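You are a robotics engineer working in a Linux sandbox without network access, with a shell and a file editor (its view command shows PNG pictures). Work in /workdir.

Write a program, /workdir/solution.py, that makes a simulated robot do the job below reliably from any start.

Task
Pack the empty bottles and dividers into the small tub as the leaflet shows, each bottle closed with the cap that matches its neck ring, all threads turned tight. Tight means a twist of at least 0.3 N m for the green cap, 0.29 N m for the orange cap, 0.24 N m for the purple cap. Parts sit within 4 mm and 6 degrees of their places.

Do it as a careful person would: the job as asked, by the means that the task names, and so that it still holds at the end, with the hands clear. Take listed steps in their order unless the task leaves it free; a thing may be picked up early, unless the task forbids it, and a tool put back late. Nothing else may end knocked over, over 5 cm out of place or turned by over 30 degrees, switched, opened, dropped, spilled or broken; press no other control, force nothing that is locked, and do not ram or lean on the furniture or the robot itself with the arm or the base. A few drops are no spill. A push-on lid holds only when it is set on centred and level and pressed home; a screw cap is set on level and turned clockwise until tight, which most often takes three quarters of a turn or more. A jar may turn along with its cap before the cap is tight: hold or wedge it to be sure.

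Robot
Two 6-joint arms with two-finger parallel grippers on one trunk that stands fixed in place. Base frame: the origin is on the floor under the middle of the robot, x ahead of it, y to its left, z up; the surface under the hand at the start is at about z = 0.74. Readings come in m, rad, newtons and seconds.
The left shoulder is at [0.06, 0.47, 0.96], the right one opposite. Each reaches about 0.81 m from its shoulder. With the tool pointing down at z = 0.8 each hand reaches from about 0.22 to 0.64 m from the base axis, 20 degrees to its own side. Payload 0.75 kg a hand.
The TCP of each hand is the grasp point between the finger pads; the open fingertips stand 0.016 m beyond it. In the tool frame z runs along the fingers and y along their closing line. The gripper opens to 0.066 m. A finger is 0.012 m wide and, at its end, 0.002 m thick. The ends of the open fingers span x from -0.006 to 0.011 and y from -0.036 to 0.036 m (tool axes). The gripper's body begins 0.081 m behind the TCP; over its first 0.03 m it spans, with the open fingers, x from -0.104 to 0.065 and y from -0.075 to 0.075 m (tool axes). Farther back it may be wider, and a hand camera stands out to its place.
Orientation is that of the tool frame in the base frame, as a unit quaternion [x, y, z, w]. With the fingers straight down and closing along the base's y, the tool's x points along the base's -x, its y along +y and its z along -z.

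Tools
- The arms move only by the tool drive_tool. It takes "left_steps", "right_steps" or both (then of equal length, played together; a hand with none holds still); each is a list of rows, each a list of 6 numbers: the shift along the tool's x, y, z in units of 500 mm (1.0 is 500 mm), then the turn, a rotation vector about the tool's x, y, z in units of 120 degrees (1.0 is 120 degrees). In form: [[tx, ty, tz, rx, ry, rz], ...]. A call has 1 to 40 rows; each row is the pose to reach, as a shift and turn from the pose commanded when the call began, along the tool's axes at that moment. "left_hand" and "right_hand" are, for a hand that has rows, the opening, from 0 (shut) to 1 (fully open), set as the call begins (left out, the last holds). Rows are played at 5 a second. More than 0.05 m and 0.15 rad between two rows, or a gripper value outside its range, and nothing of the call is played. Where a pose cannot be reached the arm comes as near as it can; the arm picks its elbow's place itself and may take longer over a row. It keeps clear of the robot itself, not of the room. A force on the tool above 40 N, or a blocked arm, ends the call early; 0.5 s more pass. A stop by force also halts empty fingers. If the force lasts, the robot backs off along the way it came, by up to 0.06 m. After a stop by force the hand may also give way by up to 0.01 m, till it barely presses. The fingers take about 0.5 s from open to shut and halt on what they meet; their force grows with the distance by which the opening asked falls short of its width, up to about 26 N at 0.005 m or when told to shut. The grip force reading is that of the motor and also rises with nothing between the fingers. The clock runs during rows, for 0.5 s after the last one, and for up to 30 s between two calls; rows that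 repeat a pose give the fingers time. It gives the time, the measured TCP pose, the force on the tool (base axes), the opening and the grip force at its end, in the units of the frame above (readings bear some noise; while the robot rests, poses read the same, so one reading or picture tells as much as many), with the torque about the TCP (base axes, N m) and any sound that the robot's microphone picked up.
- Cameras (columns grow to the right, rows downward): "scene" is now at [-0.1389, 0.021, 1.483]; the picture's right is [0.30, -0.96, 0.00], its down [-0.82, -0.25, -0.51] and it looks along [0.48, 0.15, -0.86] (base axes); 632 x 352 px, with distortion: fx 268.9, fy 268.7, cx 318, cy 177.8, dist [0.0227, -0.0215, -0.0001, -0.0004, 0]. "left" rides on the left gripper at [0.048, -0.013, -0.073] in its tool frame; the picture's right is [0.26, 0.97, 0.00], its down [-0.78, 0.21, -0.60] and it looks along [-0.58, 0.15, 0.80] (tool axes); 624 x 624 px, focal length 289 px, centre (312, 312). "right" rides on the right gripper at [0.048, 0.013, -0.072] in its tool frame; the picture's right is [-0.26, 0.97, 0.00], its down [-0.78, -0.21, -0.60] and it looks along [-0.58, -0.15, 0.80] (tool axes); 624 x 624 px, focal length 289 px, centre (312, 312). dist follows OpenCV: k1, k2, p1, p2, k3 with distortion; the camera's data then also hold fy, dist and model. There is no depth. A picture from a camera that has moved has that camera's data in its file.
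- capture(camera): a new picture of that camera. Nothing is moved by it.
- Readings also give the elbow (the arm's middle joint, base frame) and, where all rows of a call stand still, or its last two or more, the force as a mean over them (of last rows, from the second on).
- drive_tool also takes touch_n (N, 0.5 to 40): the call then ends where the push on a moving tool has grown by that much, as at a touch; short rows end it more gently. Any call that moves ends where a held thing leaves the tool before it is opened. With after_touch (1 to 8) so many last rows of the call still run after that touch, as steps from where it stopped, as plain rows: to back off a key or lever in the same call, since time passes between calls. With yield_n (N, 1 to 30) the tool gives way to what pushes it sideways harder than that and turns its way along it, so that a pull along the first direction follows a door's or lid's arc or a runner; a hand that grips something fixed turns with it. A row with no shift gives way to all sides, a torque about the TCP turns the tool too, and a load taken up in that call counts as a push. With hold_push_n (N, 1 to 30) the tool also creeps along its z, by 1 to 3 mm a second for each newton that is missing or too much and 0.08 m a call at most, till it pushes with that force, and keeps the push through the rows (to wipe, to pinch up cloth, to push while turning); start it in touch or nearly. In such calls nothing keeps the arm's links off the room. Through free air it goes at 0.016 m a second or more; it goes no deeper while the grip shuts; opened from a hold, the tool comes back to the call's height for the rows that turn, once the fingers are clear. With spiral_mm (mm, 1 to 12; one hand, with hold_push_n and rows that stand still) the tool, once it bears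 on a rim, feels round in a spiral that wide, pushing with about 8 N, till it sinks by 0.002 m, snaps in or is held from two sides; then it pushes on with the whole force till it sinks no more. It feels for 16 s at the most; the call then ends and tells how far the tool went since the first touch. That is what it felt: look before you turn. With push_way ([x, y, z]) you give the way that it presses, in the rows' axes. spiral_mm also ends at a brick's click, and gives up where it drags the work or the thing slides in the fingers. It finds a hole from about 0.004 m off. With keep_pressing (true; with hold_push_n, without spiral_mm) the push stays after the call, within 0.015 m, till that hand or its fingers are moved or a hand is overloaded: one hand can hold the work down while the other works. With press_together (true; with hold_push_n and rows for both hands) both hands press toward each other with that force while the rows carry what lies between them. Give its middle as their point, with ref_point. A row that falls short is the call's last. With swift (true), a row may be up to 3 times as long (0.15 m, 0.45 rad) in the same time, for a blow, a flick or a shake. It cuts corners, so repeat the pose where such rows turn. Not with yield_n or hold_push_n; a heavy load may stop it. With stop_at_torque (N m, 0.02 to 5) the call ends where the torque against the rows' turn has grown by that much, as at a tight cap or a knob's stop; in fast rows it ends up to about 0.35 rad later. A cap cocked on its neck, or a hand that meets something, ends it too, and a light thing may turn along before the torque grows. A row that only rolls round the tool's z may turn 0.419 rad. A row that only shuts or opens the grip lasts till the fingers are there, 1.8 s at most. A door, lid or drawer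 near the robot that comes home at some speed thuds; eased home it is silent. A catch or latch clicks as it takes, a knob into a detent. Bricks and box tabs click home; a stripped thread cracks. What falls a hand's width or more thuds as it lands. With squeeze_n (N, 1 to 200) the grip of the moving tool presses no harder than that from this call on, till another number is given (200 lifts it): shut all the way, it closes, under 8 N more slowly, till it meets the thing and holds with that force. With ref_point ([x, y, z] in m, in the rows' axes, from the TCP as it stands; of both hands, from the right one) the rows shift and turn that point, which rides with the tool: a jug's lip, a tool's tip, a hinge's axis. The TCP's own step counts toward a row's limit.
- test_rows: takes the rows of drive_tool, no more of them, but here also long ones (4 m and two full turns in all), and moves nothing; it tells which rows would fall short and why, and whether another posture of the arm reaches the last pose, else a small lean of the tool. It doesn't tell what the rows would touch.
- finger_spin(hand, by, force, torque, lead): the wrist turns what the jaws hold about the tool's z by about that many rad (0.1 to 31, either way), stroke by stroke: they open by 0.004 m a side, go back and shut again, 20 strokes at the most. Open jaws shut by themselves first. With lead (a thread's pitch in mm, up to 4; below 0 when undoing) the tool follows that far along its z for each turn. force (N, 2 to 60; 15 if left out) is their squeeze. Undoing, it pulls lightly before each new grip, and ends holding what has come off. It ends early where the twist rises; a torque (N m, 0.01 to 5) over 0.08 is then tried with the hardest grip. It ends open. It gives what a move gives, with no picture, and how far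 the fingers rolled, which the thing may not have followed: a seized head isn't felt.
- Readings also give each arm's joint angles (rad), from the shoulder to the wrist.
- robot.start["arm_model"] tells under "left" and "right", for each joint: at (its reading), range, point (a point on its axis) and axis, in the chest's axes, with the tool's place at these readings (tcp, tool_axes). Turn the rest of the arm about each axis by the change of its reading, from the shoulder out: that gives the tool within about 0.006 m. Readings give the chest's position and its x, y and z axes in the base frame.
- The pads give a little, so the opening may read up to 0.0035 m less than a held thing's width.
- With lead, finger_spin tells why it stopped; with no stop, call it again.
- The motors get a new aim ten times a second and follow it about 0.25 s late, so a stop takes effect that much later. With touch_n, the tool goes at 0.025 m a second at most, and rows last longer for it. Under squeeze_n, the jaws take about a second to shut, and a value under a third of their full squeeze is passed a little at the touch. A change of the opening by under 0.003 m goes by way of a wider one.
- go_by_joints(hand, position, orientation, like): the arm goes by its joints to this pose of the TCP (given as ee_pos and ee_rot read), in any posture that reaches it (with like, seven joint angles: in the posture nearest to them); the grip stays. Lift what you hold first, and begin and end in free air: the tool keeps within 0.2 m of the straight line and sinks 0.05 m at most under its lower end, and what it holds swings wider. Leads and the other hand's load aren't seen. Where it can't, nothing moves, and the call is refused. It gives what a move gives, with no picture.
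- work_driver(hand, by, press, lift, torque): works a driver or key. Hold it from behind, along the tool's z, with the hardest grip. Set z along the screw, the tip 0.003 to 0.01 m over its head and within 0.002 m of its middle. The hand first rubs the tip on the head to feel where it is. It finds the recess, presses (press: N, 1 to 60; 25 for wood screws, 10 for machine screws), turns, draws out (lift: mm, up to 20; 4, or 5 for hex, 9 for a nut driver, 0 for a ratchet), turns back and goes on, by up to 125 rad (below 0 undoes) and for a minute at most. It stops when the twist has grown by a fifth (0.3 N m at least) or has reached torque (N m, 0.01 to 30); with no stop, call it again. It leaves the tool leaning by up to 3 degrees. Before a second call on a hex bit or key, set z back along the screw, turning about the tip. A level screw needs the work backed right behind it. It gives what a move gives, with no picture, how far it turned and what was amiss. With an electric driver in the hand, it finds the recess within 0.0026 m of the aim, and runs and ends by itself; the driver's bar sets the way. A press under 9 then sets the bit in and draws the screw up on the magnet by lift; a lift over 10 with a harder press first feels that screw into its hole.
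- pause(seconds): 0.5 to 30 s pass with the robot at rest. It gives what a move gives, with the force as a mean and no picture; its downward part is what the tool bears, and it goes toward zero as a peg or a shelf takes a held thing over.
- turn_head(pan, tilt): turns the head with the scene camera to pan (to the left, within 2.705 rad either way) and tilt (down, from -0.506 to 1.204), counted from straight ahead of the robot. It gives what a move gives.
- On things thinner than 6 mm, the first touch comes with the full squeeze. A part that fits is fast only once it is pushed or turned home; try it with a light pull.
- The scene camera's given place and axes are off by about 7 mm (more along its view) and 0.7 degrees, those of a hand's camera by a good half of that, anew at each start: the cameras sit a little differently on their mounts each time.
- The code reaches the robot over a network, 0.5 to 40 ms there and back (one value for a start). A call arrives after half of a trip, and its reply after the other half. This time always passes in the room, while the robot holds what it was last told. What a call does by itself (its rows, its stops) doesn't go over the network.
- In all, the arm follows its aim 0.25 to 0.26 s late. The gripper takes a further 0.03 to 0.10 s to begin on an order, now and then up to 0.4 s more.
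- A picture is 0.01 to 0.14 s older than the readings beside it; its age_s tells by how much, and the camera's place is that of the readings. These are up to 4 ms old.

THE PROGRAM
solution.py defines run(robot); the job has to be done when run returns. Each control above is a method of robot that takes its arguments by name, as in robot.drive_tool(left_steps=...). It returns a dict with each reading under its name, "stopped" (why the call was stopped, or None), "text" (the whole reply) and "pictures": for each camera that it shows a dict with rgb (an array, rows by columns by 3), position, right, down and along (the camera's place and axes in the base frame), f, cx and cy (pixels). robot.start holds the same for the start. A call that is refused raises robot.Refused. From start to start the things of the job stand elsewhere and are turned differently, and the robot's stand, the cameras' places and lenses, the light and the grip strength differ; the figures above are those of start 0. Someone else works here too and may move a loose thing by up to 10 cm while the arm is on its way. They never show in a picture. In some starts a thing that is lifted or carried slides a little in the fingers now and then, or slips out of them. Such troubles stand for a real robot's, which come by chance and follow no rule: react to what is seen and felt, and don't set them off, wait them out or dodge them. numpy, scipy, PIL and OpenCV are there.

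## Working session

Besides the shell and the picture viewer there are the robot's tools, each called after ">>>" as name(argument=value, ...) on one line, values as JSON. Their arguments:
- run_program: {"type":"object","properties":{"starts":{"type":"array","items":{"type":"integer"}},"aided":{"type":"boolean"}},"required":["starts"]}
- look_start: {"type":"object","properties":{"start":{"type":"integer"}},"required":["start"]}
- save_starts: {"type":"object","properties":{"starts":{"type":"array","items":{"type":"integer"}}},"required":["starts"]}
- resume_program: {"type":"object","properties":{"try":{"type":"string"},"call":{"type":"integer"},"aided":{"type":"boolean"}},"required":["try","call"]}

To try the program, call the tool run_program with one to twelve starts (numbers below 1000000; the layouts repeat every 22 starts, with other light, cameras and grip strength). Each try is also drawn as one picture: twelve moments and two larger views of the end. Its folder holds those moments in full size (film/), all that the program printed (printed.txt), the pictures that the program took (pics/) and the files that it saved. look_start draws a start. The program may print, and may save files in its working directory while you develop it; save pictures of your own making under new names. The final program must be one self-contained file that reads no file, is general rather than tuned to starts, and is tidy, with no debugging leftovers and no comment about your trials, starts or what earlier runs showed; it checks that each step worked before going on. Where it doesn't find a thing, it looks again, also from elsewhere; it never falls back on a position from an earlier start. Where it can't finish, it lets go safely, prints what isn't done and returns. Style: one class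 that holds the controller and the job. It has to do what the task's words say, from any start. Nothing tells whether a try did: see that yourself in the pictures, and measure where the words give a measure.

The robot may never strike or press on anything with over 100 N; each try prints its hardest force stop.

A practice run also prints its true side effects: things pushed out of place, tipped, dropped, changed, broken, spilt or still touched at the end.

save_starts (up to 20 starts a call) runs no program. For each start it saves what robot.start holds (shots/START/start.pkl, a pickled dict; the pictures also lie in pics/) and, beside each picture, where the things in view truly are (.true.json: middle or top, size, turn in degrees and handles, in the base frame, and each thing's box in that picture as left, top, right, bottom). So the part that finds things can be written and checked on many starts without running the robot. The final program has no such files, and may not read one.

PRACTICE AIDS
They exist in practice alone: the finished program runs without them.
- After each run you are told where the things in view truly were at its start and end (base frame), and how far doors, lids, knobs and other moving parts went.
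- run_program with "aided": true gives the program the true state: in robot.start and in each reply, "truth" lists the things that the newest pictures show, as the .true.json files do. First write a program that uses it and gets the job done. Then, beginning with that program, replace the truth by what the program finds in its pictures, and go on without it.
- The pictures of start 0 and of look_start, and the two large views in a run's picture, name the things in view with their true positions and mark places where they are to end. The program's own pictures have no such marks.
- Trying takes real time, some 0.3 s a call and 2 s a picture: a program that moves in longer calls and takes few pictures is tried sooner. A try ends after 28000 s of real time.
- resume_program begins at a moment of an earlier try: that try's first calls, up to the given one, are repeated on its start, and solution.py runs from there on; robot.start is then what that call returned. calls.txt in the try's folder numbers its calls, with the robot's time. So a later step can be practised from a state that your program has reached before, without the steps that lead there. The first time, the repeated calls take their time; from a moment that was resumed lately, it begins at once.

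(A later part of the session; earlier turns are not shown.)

```bash
cd /workdir && cat src/n_seeing.py
```

```text
    # ---- Looking ----

    def snap(self, hand):
        """A picture from the hand's camera, with what stands in its way."""
        shot, arm = self.robot.capture(camera=hand)['pictures'][hand], self.arm[hand]
        picture = SimpleNamespace(
            hand=hand, rgb=shot['rgb'], focal=shot['f'], centre=np.array([shot['cx'], shot['cy']]) - 0.5, gain=arm.gain,
            given=camera_pose(shot), joints=self.read_joints(hand), other_arm=self.arm_solids(OTHER[hand]))
        picture.pose = self.camera(picture)
        picture.free = free_of_fingers(picture, arm.lens @ arm.seat, self.width(hand))
        self.keep(picture)  #dev
        return picture

    def camera(self, picture):
        arm = self.arm[picture.hand]
        return self.correction(picture.hand, picture.joints) @ picture.given @ arm.seat @ arm.mount

    def adjust(self, sights, spreads, calibrate=False, rounds=(3, 2, 1, 1)):
        """Moves things and cameras till the sights fit; spreads lists how far each thing (and in which way) may be off.

        A sight tells, for points of a thing, the planes through the camera in which they were seen.
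        """
        things, pictures = ([*{id(item): item for item in (getattr(sight, key) for sight in sights)}.values()]
                            for key in ('thing', 'picture'))
        row = {id(item): 6 * k for k, item in enumerate(things + pictures)}
        arms = {hand: 6 * len(row) + 12 * k for k, hand in enumerate(SIDE)}
        scale = np.concatenate([spreads(thing) for thing in things] + [CAMERA_SPREAD] * len(pictures)
                               + [ARM_SPREAD * calibrate] * 2)
        values, starts = np.zeros(len(scale)), [thing.pose for thing in things]
        for hand, k in arms.items():
            values[k:k + 12] = np.r_[self.arm[hand].offset, untwist(self.arm[hand].mount)]
        for picture in pictures:
            picture.pose = self.camera(picture)
        for slack in rounds:
            matrix, pull = np.zeros((len(scale),) * 2), np.zeros(len(scale))
            effects = {id(picture): calibrate and self.arm_effect(picture) for picture in pictures}
            for sight in sights:
                to_camera = invert(sight.picture.pose) @ sight.thing.pose
                points, normals = carry(to_camera, sight.points), sight.planes @ to_camera[:3, :3]
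                error = (points * sight.planes).sum(1)
                camera = -np.c_[sight.planes, np.cross(points, sight.planes)]
                slopes = np.c_[normals, np.cross(sight.points, normals), camera,
                               camera @ effects[id(sight.picture)] if calibrate else np.zeros((len(error), 12))]
                blur = 0.0004 + 0.002 * norm(points, axis=1)
                weights = sight.weights / (blur ** 2 + (error / slack) ** 2)
                index = np.r_[row[id(sight.thing)] + np.arange(6), row[id(sight.picture)] + np.arange(6),
                              arms[sight.picture.hand] + np.arange(12)]
                matrix[np.ix_(index, index)] += slopes.T @ (weights[:, None] * slopes)
                pull[index] -= slopes.T @ (weights * error)
            values += scale * np.linalg.solve(scale[:, None] * matrix * scale + np.eye(len(scale)),
                                              scale * pull - values / np.where(scale > 0, scale, 1))
            for hand, k in arms.items():
                self.arm[hand].offset, self.arm[hand].mount = values[k:k + 6].copy(), twist(values[k + 6:k + 12])
            for thing, start in sorted(zip(things, starts), key=lambda pair: pair[0] is not self.tub):
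                self.move(thing, start @ twist(values[row[id(thing)]:][:6]))
            for picture in pictures:
                picture.pose = self.camera(picture) @ twist(values[row[id(picture)]:][:6])

    def arm_effect(self, picture):
        """How the camera moves, in its own frame, with the arm's joint offsets and with its mount."""
        joints = picture.joints + self.arm[picture.hand].offset
        moves = forward(picture.hand, joints + 1e-5 * np.eye(6)) @ invert(forward(picture.hand, joints))
        return np.c_[untwist(invert(picture.pose) @ moves @ picture.pose).T / 1e-5, np.eye(6)]

    def seat_camera(self, hand, pictures):
        """Finds how the camera sits on the hand from the open fingers, the one thing that all its pictures share."""
        arm, pictures = self.arm[hand], [picture for picture in pictures if picture.hand == hand]
        blend = SimpleNamespace(**vars(pictures[0]))
        blend.rgb = np.median([picture.rgb for picture in pictures], 0).astype(np.uint8)
        blend.free, blend.other_arm = np.ones_like(blend.free), []
        fingers = make('fingers', hand, 'hand', blend.pose @ invert(arm.lens))
        self.fit([fingers], [blend], lambda _: np.repeat([0.004, 0], 3))
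        arm.seat = invert(fingers.pose @ arm.lens) @ blend.pose
        for picture in pictures:
            picture.pose = self.camera(picture)
            picture.free = free_of_fingers(picture, arm.lens @ arm.seat, FULL_OPENING)

    def calibrate(self, pictures):
        """Finds the joints' offsets and the cameras' mounts from the caps, which most pictures show."""
        found = [(picture, *blob) for picture in pictures for blob in cap_blobs(picture)]
        for radius in (0.07, 0.025):
            blobs, sights = [(picture, colour, ray, cap_place(picture, ray)) for picture, colour, ray in found], []
            for colour in COLUMNS * 2:
                places = np.array([blob[3] for blob in blobs if blob[1] == colour]).reshape(-1, 3)
                if len(places) < 3:
                    continue
                near = places[(norm(places[:, None] - places, axis=-1) < radius).sum(1).argmax()]
                cap = make('cap', colour, 'table', shift(*near))
                seen = [blob[1] == colour and norm(blob[3] - near) < radius for blob in blobs]
                sights += [SimpleNamespace(picture=picture, thing=cap, points=np.zeros((2, 3)), weights=np.ones(2),
                                           planes=unit(np.cross(ray, [X, Y])))
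                           for picture, _, ray, _ in itertools.compress(blobs, seen)]
                blobs = [blob for blob, used in zip(blobs, seen) if not used]
            self.adjust(sights, lambda cap: [0.05, 0.05, 0, 0, 0, 0], True, (30, 20, 10, 5, 3, 3))
            for picture in pictures:
                picture.pose = self.camera(picture)

    def balance(self, pictures):
        """Sets each camera's colour gains so that the table is grey."""
        points = np.stack(np.meshgrid(np.arange(0.32, 0.66, 0.01), np.arange(-0.5, 0.5, 0.01), TABLE), -1)[:, :, 0]
        for hand in SIDE:
            colours = np.vstack([colours_at(picture, points)[sample(picture.free, project(picture, points)) > 0]
                                 for picture in pictures if picture.hand == hand]) + 1
            self.arm[hand].gain /= np.median(colours / colours.mean(1, keepdims=True), 0)

    def blockers(self, thing):
        """What hides the thing; of a bottle, only its body does."""
        others = [other for other in self.things if other is not thing and other.place != 'lost']
        return [solid for other in others for solid in solids_of(other)[:1 if other.kind == 'bottle' else None]]

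    def sights(self, things, pictures, reach):
        """What the pictures show of the things; what sits in one of them counts as a part of it."""
        traces = []
        for thing in things:
            for part in [thing] + [part for part in self.cargo(thing) if id(part) not in map(id, things)]:
                solids = self.blockers(part)
                traces += [trace_edges(part, thing, picture, solids) for picture in pictures
                           if norm(part.pose[:3, 3] - picture.pose[:3, 3]) < 0.55]
        return [sight_of(trace, reach) for trace in traces if trace]

    def fit(self, things, pictures, spreads):
        """Lays the things' outlines on the pictures; returns for each how well they show it, from 0 to 1."""
        for picture in pictures:
            picture.pose = self.camera(picture)
        for thing in things:
            traces = self.sights([thing], pictures, 0.002)
            if traces:
                self.move(thing, thing.pose @ best_shift(traces, spreads(thing), self.random))
        for reach in (0.002, 0.0012):
            sights = self.sights(things, pictures, reach)
            self.adjust(sights, spreads)
        self.last_sights = sights  #dev
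        return [quality([sight for sight in sights if sight.thing is thing]) for thing in things]

    def locate(self, thing, view, pictures):
        """Finds a thing that lies somewhere in the view from above; tells whether it did."""
        yaws = {'cap': [0], 'tub': np.arange(0, 180, 3), 'bottle': np.arange(0, 360, 6)}[thing.kind]
        free = gap(view.points * [1, 1, 0] + (TABLE + 0.008) * Z, self.solids(thing, *self.cargo(thing))[2:]) > 0.006
        before, best, starts = thing.pose, (0.8 * SURE[thing.kind], thing.pose), []
        for place, _ in search(thing.kind, thing.sort, view, rad(yaws), free):
            pose = resting(thing.kind, place)
            if thing.kind == 'bottle':
                starts += [pose, pose @ flat(sum(LABELS[thing.sort][1:]), 0, np.pi)]
            else:
                starts.append(pose @ turn(2, np.pi * (before is not None and pose[:3, 0] @ before[:3, 0] < 0)))
        for pose in starts:
            self.move(thing, pose)
            near = sorted(pictures, key=lambda picture: norm(picture.pose[:2, 3] - pose[:2, 3]))[:8]
            shown, = self.fit([thing], near, lambda thing: freedom(thing, 0.007, 0.06))
            self.note('candidate', thing.kind, thing.sort, place_of(pose), 0.0, shown)  #dev
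            if shown > best[0]:
                best = shown, thing.pose
            if shown > SURE[thing.kind]:
                break
        self.move(thing, best[1])
        return thing.pose is not before

    def spot(self, thing, pictures):
        """Finds a thing about where it was; tells whether it did."""
        before = thing.pose
        for angle in (0, 0.2, -0.2, 0.4, -0.4) if self.cargo(thing) else (0,):
            self.move(thing, before @ turn(2, angle))
            shown, = self.fit([thing], pictures, lambda thing: freedom(thing, 0.004, 0.04))
            self.tell(thing, 'spot', shown, untwist(invert(before) @ thing.pose) * 1000)  #dev
            if shown > SURE[thing.kind]:
                return True
        self.move(thing, before)
        return False

    def look_around(self, point):
        """Pictures of a point from several sides, by the nearer free hand."""
        hand, pictures = min(self.free_hands(), key=lambda hand: norm(point - SHOULDER[hand])), []
        self.park(OTHER[hand])
        for toward in heading(point - SHOULDER[hand]) + np.array([-1.2, 0, 1.2]):
            view = self.choose_view(hand, point, 0.3, rad(30), toward)
            if view is not None:
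                self.travel(hand, view, FULL_OPENING)
                pictures.append(self.snap(hand))
        return pictures

    def find_again(self, thing):
        """Looks for a thing from other places: round where it last was, then over the whole table."""
        self.note('find again', thing.kind, thing.sort, thing.place)  #dev
        loose, pictures = self.tub if thing.place == 'tub' else thing, []
        if thing.pose is not None:
            if thing.place == 'lost':
                thing.pose = resting(thing.kind, place_of(thing.pose))
            pictures = self.look_around(thing.pose[:3, 3])
        found = bool(pictures) and self.spot(loose, pictures)
        if not found and loose.kind != 'divider':
            height = TABLE + VIEW_HEIGHT[loose.kind]
            found = bool(pictures) and self.locate(loose, top_view(pictures, height, loose.pose[:2, 3], (0.24, 0.24)), pictures)
            if not found:
                pictures = self.survey_pictures()
                found = self.locate(loose, top_view(pictures, height), pictures)
        if not found or loose is not thing and not self.spot(thing, pictures):
            raise RuntimeError('the %s %s is nowhere to be seen' % (thing.sort, thing.kind))
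        if thing.place == 'lost':
            thing.place = 'table'

    def look_at(self, thing, hand, *helpers):
        """Checks where a thing is, which someone may have moved; tells whether it is still about where it was."""
        before, joints, opening = thing.pose, self.arm[hand].aim, self.width(hand)
        seen = self.spot(thing, [self.snap(camera) for camera in (hand, *helpers)]) or thing.place == 'hand'
        if not seen:
            self.find_again(thing)
        stayed = distance(before, thing.pose) < 0.015
        if stayed and not seen:
            self.park(OTHER[hand])
            self.travel(hand, joints, opening)
        return stayed

    def check_hold(self, hand, pictures, *bases):
        """Measures how the thing sits in the fingers, and where the base is that it goes on; False if it is gone."""
        arm = self.arm[hand]
        if not self.holds(hand):
            return False
        thing = arm.held
        best = 0.8 * SURE[thing.kind], thing.pose
        for pivot, slide in [(0, 0), (0.1, 0), (-0.1, 0), (0, 0.008), (0.22, 0), (-0.22, 0)]:
            thing.pose = self.pose(hand) @ shift(z=slide) @ turn(1, pivot) @ arm.hold
            shown = self.fit([thing, *bases], pictures, lambda other: HELD[thing.kind] if other is thing else freedom(other, 0.002, 0.01))
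            self.tell(thing, 'held', pivot, slide, shown, untwist(invert(self.pose(hand)) @ thing.pose @ invert(arm.hold)) * 1000)  #dev
            if shown[0] > best[0]:
                best = shown[0], thing.pose
            if shown[0] > SURE[thing.kind] + 0.1:
                break
        self.set_held(hand, thing, invert(self.pose(hand)) @ best[1])
        return self.holds(hand)

    def survey_pictures(self):
        pictures = []
        for hand in sorted(SIDE, key=lambda hand: -abs(self.pose(hand)[1, 3])):
            self.park(hand)
        for hand in self.free_hands():
            for view in SURVEY * [1, SIDE[hand], 1, SIDE[hand], 1, SIDE[hand]]:
                self.travel(hand, inverse(hand, shift(*view[:3]) @ tool(*rad(view[3:])))[0][0], FULL_OPENING)
                pictures.append(self.snap(hand))
            self.park(hand)
        return pictures

    def survey(self, pictures):
        """Finds everything on the table, and calibrates the arms on it."""
        for hand in SIDE:
            self.seat_camera(hand, pictures)
        self.balance(pictures)
        self.calibrate(pictures)
        low, middle, high = (top_view(pictures, TABLE + height) for height in VIEW_HEIGHT.values())
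        x, y = low.points[..., 0], low.points[..., 1]
        steps = np.median(abs(np.diff(low.light, axis=0))[:, abs(y[0]) < 0.4], 1)
        self.edge = x[np.argmax(steps * (abs(x[1:, 0] - 0.27) < 0.075)), 0]
        foot = search('leaflet', '', low, rad(np.arange(-20, 21, 2)), (abs(x - self.edge - 0.48) < 0.1) & (abs(y) < 0.25))
        racks = search('rack', '', high, rad(np.arange(0, 360, 4)), x < self.edge + 0.4)
        if not foot or not racks:
            raise RuntimeError('the leaflet or the rack is not to be seen')
        self.leaflet, self.back = make('leaflet', '', 'table', resting('leaflet', foot[0][0])), foot[0][0][0]
        self.rack = make('rack', '', 'table', resting('rack', racks[0][0]))
        dividers = [make('divider', sort, 'rack', self.rack.pose @ shift(0, k * RACK_PITCH, RACK_FLOOR + DIVIDER_HEIGHT / 2))
                    for k, sort in ((1, 'long'), (0, 'short'), (-1, 'short'))]
        self.tub = make('tub', 'small', 'lost')
        self.things = [self.leaflet, self.rack, self.tub] + dividers + [
            make(kind, colour, 'lost') for kind in ('bottle', 'cap') for colour in COLUMNS * 2]
        self.fit(dividers, pictures, lambda divider: np.array([0.006, 0.004, 0, 0, 0, 0.03]))
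        for thing in self.things:
            if thing.place == 'lost' and self.locate(thing, {'cap': low, 'bottle': middle, 'tub': high}[thing.kind], pictures):
                thing.place = 'table'
        found = [thing for thing in self.things[2:] if thing.place != 'lost']
        for reach in (0.004, 0.002, 0.0012):
            sights = self.sights(found, pictures, reach)
            self.adjust(sights, lambda thing: freedom(thing, 0.01, 0.05), calibrate=True)
        self.rack.pose = flat(*np.mean([divider.pose[:2, 3] for divider in dividers], 0), heading(dividers[0].pose[:3, 0]), TABLE)
        self.last_sights = sights  #dev

    def choose_view(self, hand, point, distance, slant, toward=None, others=None):
        """Joint angles from which the hand's camera sees the point, or None.

        It should look down at this slant from the vertical and, if given, toward this heading.
        """
        lens = self.arm[hand].lens
        yaw, pitch, roll, far = grid(rad(np.arange(0, 360, 15)), rad(np.arange(0, 101, 10)), [0, np.pi], [1, 1.2, 1.45])
        poses = tool(yaw, pitch, roll)
        ray = poses[:, :3, :3] @ lens[:3, :3] @ [0, -0.25, 0.968]
        poses[:, :3, 3] = point - distance * far[:, None] * ray - poses[:, :3, :3] @ lens[:3, 3]
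        cost = ((np.arccos(-ray[:, 2]) - slant) / 0.2) ** 2 + 6 * (far - 1)
        if toward is not None:
            cost += (np.sin(slant) * wrap(heading(ray) - toward) / 0.25) ** 2
        others = self.arm_solids(OTHER[hand]) if others is None else others
        sight = point - distance * far[:, None, None] * np.linspace(0.15, 1, 12)[:, None] * ray[:, None]
        cost += (np.maximum(0.04 - gap(sight, others).min(1), 0) / 0.015) ** 2
        view = self.choose(hand, poses[:, None], cost, FULL_OPENING, self.solids() + others, margin=0.025, comfort=0.05)
        return view and view.joints[0]
```

```bash
cd /workdir && cat src/p_handling.py
```

```text
    # ---- Picking up and setting down ----

    def plan_carry(self, hands, thing, grasps, targets, target_cost, landing, others=()):
        """The best way to take the thing and set it on one of the targets, or None.

        The landing lists the shifts from the target that the thing passes on its way down.
        """
        solids, plans = self.solids(thing) + list(others), []
        for hand, (variants, cost) in itertools.product(hands, zip(grasps.poses, grasps.cost)):
            poses = thing.pose @ variants
            paths = np.stack([poses @ shift(z=-0.06), poses @ shift(z=-0.025), poses, shift(z=grasps.rise) @ poses], 1)
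            pick = self.choose(hand, paths, cost, grasps.opening, solids, margin=0.0, comfort=0.012)
            if pick is None or plans and pick.cost > min(plan.cost for plan in plans):
                continue
            plan = SimpleNamespace(hand=hand, thing=thing, grasps=grasps, grasp=variants[0], pick=pick,
                                   spin=variants[pick.index] @ invert(variants[0]), targets=targets, target_cost=target_cost,
                                   seats=invert(self.tub.pose) @ targets, landing=shift(*np.vstack([landing, np.zeros(3)]).T))
            if self.plan_put(plan, plan.grasp, pick.joints[-1]):
                plan.cost = pick.cost + plan.put.cost
                plans.append(plan)
        return min(plans, key=lambda plan: plan.cost, default=None)

    def plan_put(self, plan, grasp, like=None):
        """Chooses among the plan's targets for a thing that is held like this."""
        plan.put = self.choose(plan.hand, plan.landing @ (plan.targets @ grasp)[:, None], plan.target_cost,
                               plan.grasps.opening, self.solids(plan.thing), margin=0.0, comfort=0.012, like=like)
        plan.target = plan.put and plan.targets[plan.put.index]
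        return plan.put is not None

    def take(self, plan):
        """Grips the thing as planned and lifts it; False where it has moved or the fingers miss it."""
        hand, thing, grasps = plan.hand, plan.thing, plan.grasps
        giver = OTHER[hand] if self.arm[OTHER[hand]].held is thing else None
        if not giver:
            self.park(OTHER[hand])
        self.travel(hand, plan.pick.joints[0], grasps.opening)
        if not self.look_at(thing, hand):
            return False
        goal = thing.pose @ plan.spin @ plan.grasp
        self.glide(hand, goal @ shift(z=-0.028))
        self.settle(hand, 0.0015)
        self.glide(hand, goal, step=0.012)
        self.settle(hand, 0.0015, tries=2)
        got = self.grip(hand, 0)
        self.note('take', hand, thing.kind, thing.sort, 'width', got, 'miss', self.miss(hand) * 1000)  #dev
        if not grasps.width[0] < got < grasps.width[1]:
            self.let_go(hand, grasps.opening)
            return False
        error = untwist(invert(self.pose(hand)) @ thing.pose @ plan.spin @ plan.grasp)
        if giver:
            self.let_go(giver, grasps.opening)
        self.set_held(hand, thing, twist(error * [1, 0, 1, 0, 1, 0]) @ invert(plan.grasp))  # the pads square it up
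        self.arm[hand].held_width = got
        self.glide(hand, shift(z=grasps.rise) @ self.pose(hand), step=0.015)
        if giver:
            self.park(giver)
        return self.holds(hand)

    def set_held(self, hand, thing, hold):
        """Notes the pose of the held thing in the tool's frame."""
        arm = self.arm[hand]
        arm.held, arm.hold, arm.load, thing.place = thing, hold, placed_balls(thing, hold), 'hand'

    def holds(self, hand):
        """Whether the fingers still have their thing between them."""
        arm = self.arm[hand]
        if arm.held:
            arm.held.pose = self.pose(hand) @ arm.hold
            if self.width(hand) < 0.6 * arm.held_width - 0.0002:
                self.note('lost', arm.held.kind, self.width(hand), arm.held_width)  #dev
                arm.held.place, arm.held, arm.load = 'lost', None, None
        return arm.held is not None

    def let_go(self, hand, opening, place='table'):
        """Opens the fingers and draws them back."""
        arm = self.arm[hand]
        if arm.held:
            arm.held.pose, arm.held.place = self.pose(hand) @ arm.hold, place
        arm.held = arm.load = None
        self.grip(hand, opening)
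        self.glide(hand, shift(z=0.02) @ self.pose(hand) @ shift(z=-0.045))

    def bring_over(self, plan):
        """Carries the held thing to where its landing begins."""
        self.travel(plan.hand, plan.put.joints[0])
        return self.holds(plan.hand)

    def lower(self, hand, goal, heights, focus=(0, 0, 0), limit=0.0045):
        """Comes down on the goal by way of these heights over it; False where something holds it up."""
        for height in heights:
            self.glide(hand, shift(z=height) @ goal, step=0.008)
            miss = self.miss(hand, shift(z=height) @ goal, focus)
            self.note('lower', height, miss * 1000)  #dev
            if miss[2] < -limit:
                return False
        return True

    # ---- Making room ----

    def owner(self, thing):
        """The hand on the thing's side of the rack."""
        return 'left' if thing.pose[1, 3] > self.rack.pose[1, 3] else 'right'

    def free_spots(self, thing, hand, keep_out, taker):
        """Free places within the hand's reach from which the taker can go on with the thing, and their cost."""
        bottle, side = thing.kind == 'bottle', SIDE[hand]
        x, y, yaw = grid(np.arange(self.edge + 0.03, self.back - 0.03, 0.02), side * np.arange(-0.2, 0.54, 0.015),
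                         np.pi + rad([-40, -20, 0, 20, 40]) if bottle else rad([0, 90, 180, 270]))
        poses, balls = resting(thing.kind, (x, y, yaw)), balls_of(thing)
        points = carry(poses, balls[:, :3])
        room = (gap(points, self.solids(thing)[1:] + keep_out) - balls[:, 3]).min(1)
        free = (room > 0.018) & (points[..., 0].min(1) > self.edge + 0.022) & (abs(points[..., 1]).max(1) < 0.52)
        poses, room, yaw = poses[free], room[free], yaw[free]
        cost = 60 * np.maximum(0.035 - room, 0) + 3 * abs(yaw - np.pi) * bottle
        if taker == hand:
            cost += 25 * abs(side * poses[:, 1, 3] - (0.5 if hand == self.capper else 0.3))
            cost += 10 * abs(poses[:, 0, 3] - self.edge - 0.06) * (not bottle)
        grasps = neck_grasps() if bottle else cap_grasps([0])
        paths = above(poses @ grasps.poses[0, 0] @ turn(2, 0 if bottle else 0.4 * side), 0, 0.1)
        joints, strain = self.strain(taker, paths)
        cost, joints = cost + strain.min(0), joints[strain.argmin(0), np.arange(len(paths))]
        best = np.argsort(cost)[:500]
        if bottle:
            room = self.clearance(taker, joints[best, 0], grasps.opening, self.solids(thing)[1:])
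            cost[best] += 800 * np.maximum(0.01 - room, 0)
        return poses[best], cost[best]

    def set_down(self, plan):
        """Lays the held thing on the plan's spot on the table, and looks whether it lies there."""
        hand, thing = plan.hand, plan.thing
        if not self.bring_over(plan) or not self.check_hold(hand, [self.snap(hand)]):
            return False
        self.lower(hand, plan.target @ invert(self.arm[hand].hold), (0.012, 0.0005))
        self.let_go(hand, plan.grasps.opening)
        thing.pose = plan.target
        return self.look_at(thing, hand)

    def put_aside(self, thing, keep_out=(), taker=None):
        """Lays a bottle or cap on a free spot, a bottle with its neck toward the robot."""
        for _ in range(5):
            if thing.place == 'lost':
                self.find_again(thing)
            grasps, plan = body_grasps() if thing.kind == 'bottle' else cap_grasps([0, 20, 35, 50]), None
            for hand in sorted(self.free_hands(), key=lambda hand: hand != self.owner(thing)):
                plan = plan or self.plan_carry([hand], thing, grasps, *self.free_spots(thing, hand, list(keep_out), taker or hand),
                                               [0.07 * Z])
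            if plan is None:
                break
            self.note('aside', thing.kind, thing.sort, place_of(thing.pose), place_of(plan.target), plan.cost)  #dev
            if self.take(plan) and self.set_down(plan):
                return
        raise RuntimeError('the %s %s could not be moved' % (thing.sort, thing.kind))

    # ---- Setting things into the tub ----

    def watch(self, plan):
        """Sends the other hand to where its camera sees the held thing come down, a divider from its side."""
        hand, point, toward = OTHER[plan.hand], plan.target[:3, 3] + 0.04 * Z, None
        if plan.thing.kind == 'divider':
            toward = heading(plan.target[:3, 1] * ((point - SHOULDER[hand]) @ plan.target[:3, 1]))
        others = [solid for joints in plan.put.joints for solid in self.arm_solids(plan.hand, joints)]
        view = self.choose_view(hand, point, 0.26, rad(50), toward, others)
        if view is not None:
            self.travel(hand, view, FULL_OPENING)

    def come_over_tub(self, plan):
        """Brings the held thing over one of its seats and the other hand to watch; returns both hands' pictures."""
        for _ in range(4):
            plan.targets = self.tub.pose @ plan.seats
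            if not self.holds(plan.hand):
                return None
            if not self.plan_put(plan, invert(self.arm[plan.hand].hold)):
                self.bring_tub()
                continue
            if not self.bring_over(plan):
                return None
            self.watch(plan)
            pictures = [self.snap(hand) for hand in SIDE]
            if self.spot(self.tub, pictures):
                return pictures
            before = self.tub.pose
            self.find_again(self.tub)
            self.park(OTHER[plan.hand])
            if distance(before, self.tub.pose) < 0.005 and self.bring_over(plan):
                self.watch(plan)
                return [self.snap(hand) for hand in SIDE]
        raise RuntimeError('the tub is out of reach')

    def insert(self, plan, heights, tolerance):
        """Lowers the held thing into its place by way of these heights, steering by both cameras till it goes in."""
        hand, thing, arm = plan.hand, plan.thing, self.arm[plan.hand]
        foot = [-BOTTLE_HALF, 0, 0, 1] if thing.kind == 'bottle' else [0, 0, -DIVIDER_HEIGHT / 2, 1]
        pictures, aligned = self.come_over_tub(plan), False
        for _ in range(9):
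            if not pictures or not self.check_hold(hand, pictures, self.tub):
                return False
            thing.seat = plan.seats[plan.put.index]
            goal, focus = self.tub.pose @ thing.seat @ invert(arm.hold), (arm.hold @ foot)[:3]
            step = norm(self.miss(hand, shift(z=heights[0]) @ goal, focus)[:3])
            self.glide(hand, shift(z=heights[0]) @ goal)
            self.settle(hand, tolerance, focus, 6)
            self.tell(thing, 'hover', step, self.miss(hand, None, focus) * 1000)  #dev
            if aligned and step < 5 * tolerance:
                if self.lower(hand, goal, heights[1:2], focus):
                    self.settle(hand, tolerance, focus, 3)
                    if self.lower(hand, goal, heights[2:], focus):
                        self.let_go(hand, plan.grasps.opening, 'tub')
                        return self.sits(thing)
                self.glide(hand, shift(z=heights[0] + 0.012 - self.pose(hand)[2, 3] + goal[2, 3]) @ self.pose(hand))
                aligned = False
            else:
                aligned = True
            pictures = [self.snap(hand) for hand in SIDE]
            self.spot(self.tub, pictures)
        raise RuntimeError('the %s %s does not go into the tub' % (thing.sort, thing.kind))

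    def sits(self, thing):
        """Looks whether a thing that was let go sits in its place; if not, it counts as lying where it is seen."""
        pictures = [self.snap(hand) for hand in SIDE]
        self.spot(self.tub, pictures)
        seated = thing.pose
        for attempt in range(2):
            thing.pose = seated
            shown, = self.fit([thing], pictures, lambda thing: 0.0007 * np.repeat([1, 0], 3) + freedom(thing, PLAY[thing.kind], 0))
            self.tell(thing, 'sits', shown, (thing.pose - seated)[:3, 3] * 1000)  #dev
            if shown > SURE[thing.kind] and abs(thing.pose[2, 3] - seated[2, 3]) < 0.003:
                thing.pose = seated
                return True
            if not attempt:
                pictures = self.look_around(seated[:3, 3])
                self.spot(self.tub, pictures)
                seated = thing.pose
        thing.place, best = 'lost', (SURE[thing.kind], seated)
        for rise, pivot in itertools.product((0.015, 0.03, 0.045, 0.06, 0.075), (0, 0.12, -0.12, 0.24, -0.24)):
            thing.pose = shift(z=rise) @ seated @ turn(1, pivot)
            shown = thing.kind == 'divider' and self.fit([thing], pictures, lambda thing: 1.5 * HELD['divider'])[0]
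            if shown > best[0]:
                thing.place, best = 'rim', (shown, thing.pose)
        thing.pose = best[1]
        return False

    def pack(self, thing, pick_up, heights, tolerance):
        """Gets a thing into the tub; pick_up takes it and returns the plan, or None if that failed."""
        for _ in range(6):
            if thing.place == 'lost':
                self.find_again(thing)
            self.bring_tub()
            plan = pick_up()
            if plan and self.insert(plan, heights, tolerance):
                return
        raise RuntimeError('the %s %s could not be packed' % (thing.sort, thing.kind))
```

```bash
cd /workdir && cat src/q_tub.py src/r_dividers.py src/s_bottles.py src/u_finish.py src/z_dev.py t/full.py
```

```text
    # ---- Bringing the tub into reach ----

    def station_cost(self, places, capper):
        """How badly the tub serves at these places, with its +y side toward the holding arm.

        The capping arm has to come straight down on that row, the other one to reach it from the side.
        """
        poses, holder = flat(*places.T), OTHER[capper]
        row = carry(poses, np.array([[x, CELL[1], 0] for x in (-CELL[0], CELL[0])]))[..., :2]
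        near, far = (norm(row - SHOULDER[hand][:2], axis=-1).max(1) for hand in (capper, holder))
        askew = wrap(heading(SHOULDER[holder][:2] - row.mean(1)) - places[:, 2] - np.pi / 2)
        rack = gap(poses[:, :3, 3] + (TABLE + 0.012) * Z, solids_of(self.rack))
        cost = ((np.maximum(near - 0.51, 0) / 0.01) ** 2 + (np.maximum(far - 0.69, 0) / 0.015) ** 2 + (askew / 0.12) ** 2
                + (np.maximum(0.15 - rack, 0) / 0.008) ** 2 + (np.maximum(self.edge + 0.13 - places[:, 0], 0) / 0.015) ** 2)
        for divider in self.all('divider', place='rack'):
            cost += (np.maximum(0.03 - tub_room(places, placed_balls(divider, divider.pose)), 0) / 0.003) ** 2
        return cost

    def choose_sides(self):
        """The arm that has the more room beside the rack screws the caps on; the tub's station is on its side."""
        options = []
        for hand, side in SIDE.items():
            places = np.stack(grid(np.arange(0.3, 0.55, 0.005), side * np.arange(0.05, 0.35, 0.005),
                                   np.pi / 2 + side * rad(np.arange(40, 90, 3))), -1)
            cost = self.station_cost(places, hand) + 30 * side * self.rack.pose[1, 3]
            options.append((cost.min(), hand, places[cost.argmin()]))
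        _, self.capper, self.station = min(options)
        self.holder = OTHER[self.capper]

    def station_room(self):
        """Where nothing may lie, so that the tub can be turned round."""
        return [block(shift(*self.station[:2], TABLE), [0, 0, 0.2], 0.125)]

    def tub_way(self, goal):
        """Places (x, y, yaw) along which the tub can slide to the goal, around the rack and loose things."""
        start, step, turns = place_of(self.tub.pose), 0.015, 18
        axes = [start[0] + step * np.arange(-28, 20), start[1] + step * np.arange(-38, 39), start[2] + np.arange(turns) * np.pi / turns]
        axes[0] = axes[0][(axes[0] > min(self.edge + 0.07, start[0] - step)) & (axes[0] < max(0.7, start[0] + step))]
        axes[1] = axes[1][abs(axes[1]) < max(0.34, abs(start[1]) + step)]
        places = np.stack(np.meshgrid(*axes, indexing='ij'), -1)
        fixed = [placed_balls(thing, thing.pose) for thing in [self.rack] + self.all('divider', place='rack')]
        fixed.append([[self.back + 1, start[1], 0, 1]])
        loose = [placed_balls(thing, thing.pose) for thing in self.all('bottle', place='table') + self.all('cap', place='table')]
        toll = 1 + (np.maximum(0.03 - tub_room(places, np.vstack(fixed)), 0) / 0.005) ** 2
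        if loose:
            toll += 4 * np.clip(1 - tub_room(places, np.vstack(loose)) / 0.02, 0, 1)
        toll += 20 * np.maximum(places[..., 0] - 0.55, 0)
        index = np.arange(toll.size).reshape(toll.shape)
        tails, heads, lengths = [], [], []
        for move in list(itertools.product((-1, 0, 1), repeat=3))[:13]:
            inner = tuple(slice(max(d, 0), n + min(d, 0)) for d, n in zip(move[:2], toll.shape))
            tails.append(index[inner].ravel())
            heads.append(np.roll(index, move, (0, 1, 2))[inner].ravel())
            lengths.append(norm(move) * (toll.flat[tails[-1]] + toll.flat[heads[-1]]))
        graph = sparse.csr_matrix((np.concatenate(lengths), (np.concatenate(tails), np.concatenate(heads))), (toll.size,) * 2)
        first, last = (index.flat[(norm(places[..., :2] - end[:2], axis=-1) + abs(wrap(places[..., 2] - end[2], np.pi))).argmin()]
                       for end in (start, goal))
        previous, nodes = csgraph.dijkstra(graph, False, last, return_predecessors=True)[1], [first]
        while nodes[-1] != last:
            nodes.append(previous[nodes[-1]])
        way = np.vstack([start, places.reshape(-1, 3)[nodes[1:-1]], goal])
        way[:, 2] = np.unwrap(way[:, 2], period=np.pi)
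        for _ in range(3):
            way[1:-1] = (way[:-2] + 2 * way[1:-1] + way[2:]) / 4
        return way

    def drag_tub(self, way):
        """Pinches the wall where that takes the tub farthest along the way, and slides it there."""
        grasps, cargo, drag = wall_grasps(), self.cargo(self.tub), None
        poses = flat(*way.T, TABLE) @ grasps.poses[:, None]
        paths = np.concatenate([poses[:, :1] @ shift(z=-0.06), poses], 1)
        solids, balls = self.solids(self.tub, *cargo), hand_balls(grasps.opening)
        inside = gap(carry(poses[:, 0], balls[:, :3]), [solid for thing in cargo for solid in solids_of(thing)]) - balls[:, 3]
        cost = np.where(inside.min(1) > 0.002, grasps.cost, np.inf)
        for count in range(len(way), 1, -1):
            options = [self.choose(hand, paths[:, :count + 1], cost, grasps.opening, solids) for hand in self.free_hands()]
            drag = min(filter(None, options), key=lambda option: option.cost, default=None)
            if drag:
                break
        if drag is None:
            raise RuntimeError('the tub is out of reach')
        hand = drag.hand
        self.note('drag', hand, count, len(way), way[0], way[count - 1], drag.cost)  #dev
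        self.park(OTHER[hand])
        self.travel(hand, drag.joints[0], grasps.opening)
        if not self.look_at(self.tub, hand):
            return
        goal = self.tub.pose @ grasps.poses[drag.index]
        self.glide(hand, goal @ shift(z=-0.028))
        self.settle(hand, 0.002)
        self.glide(hand, goal, step=0.012)
        if grasps.width[0] < self.grip(hand, 0) < grasps.width[1]:
            self.note('pinch', self.width(hand), self.miss(hand) * 1000)  #dev
            hold = invert(self.pose(hand)) @ self.tub.pose
            self.follow(hand, np.vstack([np.linspace(a, b, 3)[1:] for a, b in zip(drag.joints[1:], drag.joints[2:])]))
            self.settle(hand, 0.003, tries=2)
            self.move(self.tub, flat(*place_of(self.pose(hand) @ hold), TABLE))
        self.let_go(hand, grasps.opening)
        self.look_at(self.tub, hand)

    def steer_tub(self, goal):
        """Slides and turns the full tub toward the goal: the fingers, dipped in among the necks, push the bottles."""
        hand, step = self.capper, goal - place_of(self.tub.pose)
        step[2] = np.clip(step[2], -1.7, 1.7)
        play = np.r_[0.006 * step[:2] / max(norm(step[:2]), 0.01), PADDLE_PLAY * np.clip(step[2] / 0.05, -1, 1)]
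        grasps = shift(z=PADDLE_HEIGHT) @ tool(rad([90, -90]))
        moves = np.vstack([np.linspace(0, step + play, 12), step])

        def path(grasp):
            poses = flat(*(place_of(self.tub.pose) + moves).T, TABLE) @ grasp
            return np.concatenate([above(poses[:1], 0.1)[0], poses])

        paddle = self.choose(hand, np.array([path(grasp) for grasp in grasps]), 0, PADDLE_WIDTH, [])
        if paddle is None:
            raise RuntimeError('the tub is out of reach')
        self.park(OTHER[hand])
        self.travel(hand, paddle.joints[0], PADDLE_WIDTH)
        if not self.look_at(self.tub, hand):
            return
        poses = path(grasps[paddle.index])
        if self.lower(hand, poses[1], (0.05, 0)):
            self.glide(hand, poses[-2], step=0.008, angle=0.07)
            self.tell(self.tub, 'steered', step, self.miss(hand) * 1000)  #dev
            self.glide(hand, poses[-1], step=0.008)
            self.move(self.tub, poses[-1] @ invert(grasps[paddle.index]))
        self.glide(hand, shift(z=0.1) @ self.pose(hand), step=0.012)
        self.look_at(self.tub, hand)

    def clear_way(self, way):
        """Lays aside what lies in the tub's way or at its station; tells whether anything did."""
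        keep_out = [block(flat(*place, TABLE), [*TUB_HALF, 0.2]) for place in way] + self.station_room()
        moved = False
        for thing in sorted(self.all('bottle', place='table') + self.all('cap', place='table'),
                            key=lambda thing: (thing.kind != 'bottle', -abs(thing.pose[1, 3]))):
            balls = placed_balls(thing, thing.pose)
            if (gap(balls[:, :3], keep_out[2:]) - balls[:, 3]).min() < 0.008:
                self.put_aside(thing, keep_out)
                moved = True
        return moved

    def bring_tub(self, half_turns=0):
        """Slides the tub to where both arms can work on it; a full one can also be turned round."""
        least = self.station_cost(self.station[None], self.capper)[0]
        yaw = place_of(self.tub.pose)[2]
        left = wrap(self.station[2] - yaw, np.pi) + half_turns * np.pi
        for attempt in range(12):
            place = place_of(self.tub.pose)
            left, yaw = left - wrap(place[2] - yaw), place[2]
            cost = self.station_cost(np.array([place, place + [0, 0, np.pi]]), self.capper).min()
            self.note('station', place, self.station, cost - least, left) if attempt else 0  #dev
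            if cost < least + (3 if attempt else 6) and (abs(left) < 1 or not half_turns):
                return
            if len(self.all('bottle', place='tub')) == 6:
                self.steer_tub(np.r_[self.station[:2], yaw + left])
            else:
                way = self.tub_way(self.station)
                if not self.clear_way(way):
                    self.drag_tub(way)
        raise RuntimeError('the tub could not be brought into reach')
    # ---- Dividers ----

    def pick_up_divider(self, divider, slot):
        """Slot 0 takes the long divider, -1 and 1 the short ones; their middle is left free, where they cross it."""
        targets = self.tub.pose @ flat(slot * RIB, 0, abs(slot) * np.pi / 2 + np.array([0, np.pi]), FLOOR + DIVIDER_HEIGHT / 2)
        places, landing, plan = [-0.024, 0.024] if slot else [0], [0.13 * Z, 0.06 * Z], None
        if divider.place != 'hand':
            plan = self.plan_carry(SIDE, divider, divider_grasps(places, 0.115), targets, 0, landing)
        if plan is None or divider.place == 'rack' and plan.cost > 8:
            if divider.place != 'hand' and not self.hold_out(divider):
                return None
            plan = self.plan_carry([self.capper], divider, divider_grasps(places, 0.01), targets, 0, landing,
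                                   self.arm_solids(self.holder))
        if plan is None:
            raise RuntimeError('the %s divider cannot be handed over' % divider.sort)
        self.note('divider', plan.hand, plan.pick.cost, plan.put.cost, plan.pick.room)  #dev
        return plan if self.take(plan) else None

    def hold_out(self, divider):
        """The holding arm takes a divider that is too far for the other one by its end, and holds it out."""
        side = SIDE[self.holder]
        end = side * np.sign(divider.pose[1, 0])
        targets = flat(np.arange(0.3, 0.42, 0.02), -0.02 * side, end * side * np.pi / 2, TABLE + 0.18)
        grasps = divider_grasps([end * (DIVIDER_LENGTH[divider.sort] / 2 - 0.03)], 0.115)
        grasps.cost = 30 * (grasps.poses[:, 0, 0, 2] + 0.6 * end) ** 2
        plan = self.plan_carry([self.holder], divider, grasps, targets, 0, [0.001 * Z])
        if plan is None:
            raise RuntimeError('the %s divider is out of reach' % divider.sort)
        return self.take(plan) and self.bring_over(plan) and self.check_hold(self.holder, [self.snap(self.holder)])

    def pack_dividers(self):
        for divider, slot in zip(self.all('divider'), (0, 1, -1)):
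            self.pack(divider, lambda: self.pick_up_divider(divider, slot), (0.104, 0.076, 0.055, 0.03, 0.001), 0.0008)
    # ---- Bottles ----

    def row_of(self, hand):
        """The row of cells on the hand's side, as the sign of its y in the tub."""
        toward_holder = (SHOULDER[self.holder] - self.tub.pose[:3, 3]) @ self.tub.pose[:3, 1] > 0
        return 1 if toward_holder == (hand == self.holder) else -1

    def in_cell(self, colour, row):
        """The bottle in this cell, or None."""
        return next((bottle for bottle in self.all('bottle', sort=colour, place='tub') if bottle.seat[1, 3] * row > 0), None)

    def pick_up_bottle(self, bottle):
        """Takes it by the neck, for the nearer free cell of its colour; it may have to be laid round first."""
        for _ in range(2):
            for hand in (self.owner(bottle), OTHER[self.owner(bottle)]):
                row = self.row_of(hand) * (-1 if self.in_cell(bottle.sort, self.row_of(hand)) else 1)
                targets = self.tub.pose @ cell(bottle.sort, row) @ turn(2, rad(np.arange(0, 360, 10))) @ UPRIGHT
                landing = [0.075 * row * self.tub.pose[:3, 1] + 0.125 * Z, 0.11 * Z, 0.05 * Z]
                plan = self.plan_carry([hand], bottle, neck_grasps(), targets, 0, landing)
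                if plan:
                    return plan if self.take(plan) else None
            self.put_aside(bottle, self.station_room())
        return None

    def pack_bottles(self):
        for colour in COLUMNS:
            for bottle in sorted(self.all('bottle', sort=colour), key=lambda bottle: self.owner(bottle) != self.holder):
                self.pack(bottle, lambda: self.pick_up_bottle(bottle), (0.11, 0.08, 0.05, 0.025, 0.001), 0.0015)
    # ---- The last check ----

    def inspect(self):
        """Looks at the packed tub from several sides; returns each cap with the way from it to the middle of its cell."""
        point, pictures, caps = self.tub.pose[:3, 3] + 0.11 * Z, [], self.all('cap', place='tub')
        for hand, turns in ((self.holder, [0]), (self.capper, [-1.3, 0, 1.3])):
            self.park(OTHER[hand])
            for toward in heading(point - SHOULDER[hand]) + np.array(turns):
                view = self.choose_view(hand, point, 0.25, rad(35), toward)
                if view is not None:
                    self.travel(hand, view, FULL_OPENING)
                    pictures.append(self.snap(hand))
        if not self.spot(self.tub, pictures):
            self.find_again(self.tub)
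        shown = self.fit([self.tub] + caps, pictures, lambda thing: SETTLED if thing is self.tub else [0.003, 0.003, 0.001, 0, 0, 0])
        ways = []
        for cap, share in zip(caps, shown[1:]):
            ways.append((cap, (self.tub.pose @ cap.seat - cap.pose)[:3, 3] * [1, 1, 0]))
            self.tell(cap, 'inspect', share, self.tub.pose[:3, :3].T @ ways[-1][1] * -1000)  #dev
        return ways

    def shift_bottle(self, cap, way):
        """Lifts a bottle a little by its cap and sets it down this much farther."""
        hand, grasps = self.capper, cap_grasps([0])
        solids = [solid for other in self.all('cap', place='tub') if other is not cap for solid in solids_of(other)]
        grasp = self.choose(hand, above(cap.pose @ grasps.poses[0], 0.05, 0), 0, 0.042, solids)
        if grasp is None:
            return
        self.travel(hand, grasp.joints[0], 0.042)
        if not self.look_at(cap, hand):
            return
        goal = cap.pose @ grasps.poses[0, grasp.index]
        self.glide(hand, goal, step=0.012)
        self.settle(hand, 0.0008)
        if grasps.width[0] < self.grip(hand, 0) < grasps.width[1]:
            end = shift(*way) @ self.pose(hand)
            self.glide(hand, shift(z=0.004) @ end, step=0.003)
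            self.settle(hand, 0.0006, (0, 0, 0.15))
            self.glide(hand, end, step=0.003)
            self.tell(cap, 'shifted', self.miss(hand) * 1000)  #dev
            cap.pose = shift(*way) @ cap.pose
        self.grip(hand, 0.042)
        self.glide(hand, shift(z=0.05) @ self.pose(hand))

    def centre_bottles(self):
        """The bottles have play in their cells: those that stand off the middle are set right. Returns the worst offset."""
        for attempt in range(4):
            ways = self.inspect()
            astray = [(cap, way) for cap, way in ways if norm(way) > (0.0028 if attempt else 0.0022)]
            if not astray or attempt == 3:
                return max(norm(way) for _, way in ways)
            for cap, way in astray:
                self.shift_bottle(cap, way)

    # ---- The job ----

    def do_job(self):
        self.survey(self.survey_pictures())
        for thing in self.things:
            if thing.place == 'lost':
                self.find_again(thing)
        self.choose_sides()
        self.checkpoint('survey')  #dev
        self.pack_dividers()
        self.checkpoint('dividers')  #dev
        self.pack_bottles()
        self.checkpoint('bottles')  #dev
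        self.close_bottles()
        if self.centre_bottles() > 0.004:
            print('Not done: a bottle stands more than 4 mm off the middle of its cell.')

    def give_up(self):
        """Lays down what the hands hold."""
        for hand, arm in self.arm.items():
            if self.holds(hand):
                thing = arm.held
                x, y = grid(np.arange(self.edge + 0.1, self.back - 0.1, 0.02), SIDE[hand] * np.arange(0.1, 0.5, 0.02))
                spot = np.c_[x, y, 0 * x + TABLE + 0.02][gap(np.c_[x, y, 0 * x + TABLE + 0.02], self.solids()[1:]).argmax()]
                pose = shift(*spot) @ tool(0)
                balls = carry(pose, arm.load[:, :3])[:, 2] - arm.load[:, 3]
                pose = shift(z=TABLE - min(balls.min(), spot[2] - 0.016)) @ pose
                self.travel(hand, inverse(hand, shift(z=0.12) @ pose)[0][0])
                self.glide(hand, pose, step=0.012)
                self.let_go(hand, FULL_OPENING)

    def report(self):
        """Prints what isn't done."""
        for thing in self.things:
            if thing.kind in ('divider', 'bottle', 'cap') and thing.place != 'tub':
                print('Not done: a %s %s is not in its place.' % (thing.sort, thing.kind))
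            elif thing.kind == 'cap' and thing.twist < TIGHT[thing.sort]:
                print('Not done: a %s cap is not tight.' % thing.sort)

    def run(self):
        try:
            self.do_job()
        except (RuntimeError, self.robot.Refused) as trouble:
            print('Stopped early: %s.' % trouble)
            self.note(traceback.format_exc())  #dev
            for step in (self.free_neck, self.give_up):
                with contextlib.suppress(RuntimeError, self.robot.Refused):
                    step()
        for hand in SIDE:
            with contextlib.suppress(RuntimeError, self.robot.Refused):
                self.park(hand)
        self.report()
import pickle, time, os, traceback
np.set_printoptions(precision=4,suppress=True,linewidth=220)
COL={'lime':'green','peach':'orange','cherry':'purple'}
def from_truth(t):
    w=t['name'].split(); c=t['centre']; yaw=rad(t['yaw']); kind=w[-1]
    if kind=='tub': return kind,'small',flat(c[0],c[1],yaw,c[2]-0.045)
    if kind=='bottle': return kind,COL[w[1]],flat(c[0],c[1],yaw-np.pi/2,c[2]+(0.001 if t['tilt']>80 else 0))@turn(1,rad(t['tilt']-90))
    return kind,w[0],flat(c[0],c[1],yaw,c[2]+(0.0005 if kind=='cap' else 0))
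def short(x):
    if isinstance(x,(float,np.floating)): return f'{x:.4g}'
    if isinstance(x,(list,tuple,np.ndarray)): return '['+' '.join(f'{v:.1f}' if isinstance(x,np.ndarray) and abs(x).max()>3.2 else short(v) for v in x)+']'
    return str(x)
class Dev(Packer):
    calls=0; kept=0; true=None; record=True
    def __init__(self,robot):
        if not robot.start.get('pictures') or 'left' not in robot.start['pictures']:
            robot.start['pictures']=pickle.load(open('/workdir/shots/0/start.pkl','rb'))['pictures']
        super().__init__(robot)
    def note(self,*a):
        with open('out.txt','a') as f: print(f"[{self.calls} t={self.state.get('clock')}]",*map(short,a),file=f)
    def keep(self,picture):
        self.kept+=1; picture.id=self.kept
        if self.record: cv2.imwrite(f'k{self.kept:03d}.jpg',picture.rgb[...,::-1],[1,95]); cv2.imwrite(f'k{self.kept:03d}.png',picture.free*255)
    def fit(self,things,pictures,spreads):
        before=[t.pose for t in self.things]; index=[i for t in things for i,u in enumerate(self.things) if u is t]
        r=super().fit(things,pictures,spreads)
        if self.record and self.capper:
            P=[{k:v for k,v in vars(p).items() if k not in('rgb','free')} for p in pictures]
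            with open('fits.pkl','ab') as f: pickle.dump(dict(call=self.calls,things=self.things,before=before,index=index,pictures=P,spreads=[spreads(t) for t in things],arm=self.arm,shown=r,truth=self.true,tool={h:self.pose(h) for h in SIDE}),f)
        return r
    def trace(self,hand,tag=''):
        s=self.state; extra=[l for l in s['text'].split('\n') if not l.startswith(('left_','right_','chest','head','clock')) and 'joints allow' not in l and not l.startswith(('stops so far','stopped in'))]
        if s['stopped'] or extra: self.note('!!',hand,s['stopped'],*extra,[f.name for f in traceback.extract_stack()[-6:-1]])
        with open('trace.txt','a') as f: print(self.calls,s['clock'],hand[0],tag,self.pose(hand)[:3,3],(self.miss(hand)*1000).round(1),'q',self.joints(hand).round(2),'F',s[hand+'_force'],'T',s[hand+'_ft_torque'],'w',self.width(hand),file=f)
    def truths(self,thing,p):
        T=[t for t in self.true or [] if from_truth(t)[:2]==(thing.kind,thing.sort)]
        return min(T,key=lambda t:norm(from_truth(t)[2][:3,3]-p[:3,3]),default=None)
    def tell(self,thing,tag='',*a):
        h=next((h for h in SIDE if self.arm[h].held is thing),None); p=self.pose(h)@self.arm[h].hold if h and tag!='held' else thing.pose
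        t=self.truths(thing,p); more=[]
        if t:
            T=from_truth(t)[2]; more=['| err',(p-T)[:3,3]*1000,'tilt',t['tilt']]; tt=self.truths(self.tub,self.tub.pose)
            if thing is self.tub: more+=['yaw',np.degrees(wrap(place_of(p)[2]-place_of(T)[2],np.pi))]
            elif tt and norm((p-self.tub.pose)[:2,3])<0.13:
                U=from_truth(tt)[2]; U=U@turn(2,np.pi*(U[:3,0]@self.tub.pose[:3,0]<0))
                more+=['in tub',(invert(self.tub.pose)@p)[:3,3]*1000,'true',(invert(U)@T)[:3,3]*1000]
        self.note(tag,thing.kind,thing.sort,f'k{self.kept}',*a,*more)
    def yaws(self):
        c=self.pose(self.capper)[:3,3]; T=[min([t for t in self.true or [] if t['name'].endswith(k)],key=lambda t:norm(np.array(t['centre'][:2])-c[:2]),default=None) for k in('cap','bottle')]
        return 'cap/bottle yaw %s %s wrist %.0f'%(*[t and t['yaw'] for t in T],np.degrees(self.wrist()))
    def truth_world(self,truth):
        self.things=[make(k,s,'rack' if k=='divider' else 'table',p) for k,s,p in map(from_truth,truth)]
        self.tub=self.all('tub')[0]; D=self.all('divider')
        self.rack=make('rack','wooden','table',flat(*np.mean([d.pose[:2,3] for d in D],0),heading(D[0].pose[:3,0]),TABLE)); self.things.append(self.rack)
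    def checkpoint(self,name):
        d={k:v for k,v in self.__dict__.items() if k not in('robot','state','last_sights')}
        pickle.dump(d,open(f'cp_{name}.pkl','wb')); self.note('checkpoint',name,'call',self.calls,'cpu',time.process_time(),'wall',time.strftime('%H:%M:%S'))
    def restore(self,path):
        self.__dict__.update(pickle.load(open(path,'rb')))
class Counting:
    def __init__(s,robot,owner): s.r=robot; s.o=owner; s.Refused=robot.Refused; s.start=robot.start
    def __getattr__(s,k):
        f=getattr(s.r,k)
        def g(**a):
            r=f(**a); s.o.calls+=1; s.o.true=r.get('truth') or s.o.true; return r
        return g
def dev_run(robot,cls,main):
    b=cls(robot); b.robot=Counting(robot,b)
    try: main(b)
    except Exception: b.note(traceback.format_exc())
    b.note('cpu',time.process_time())
def which_start():
    return int(os.getcwd().rstrip('/').split('start')[-1].split('_')[0])
def run(robot): dev_run(robot,Dev,lambda b:b.run())
```

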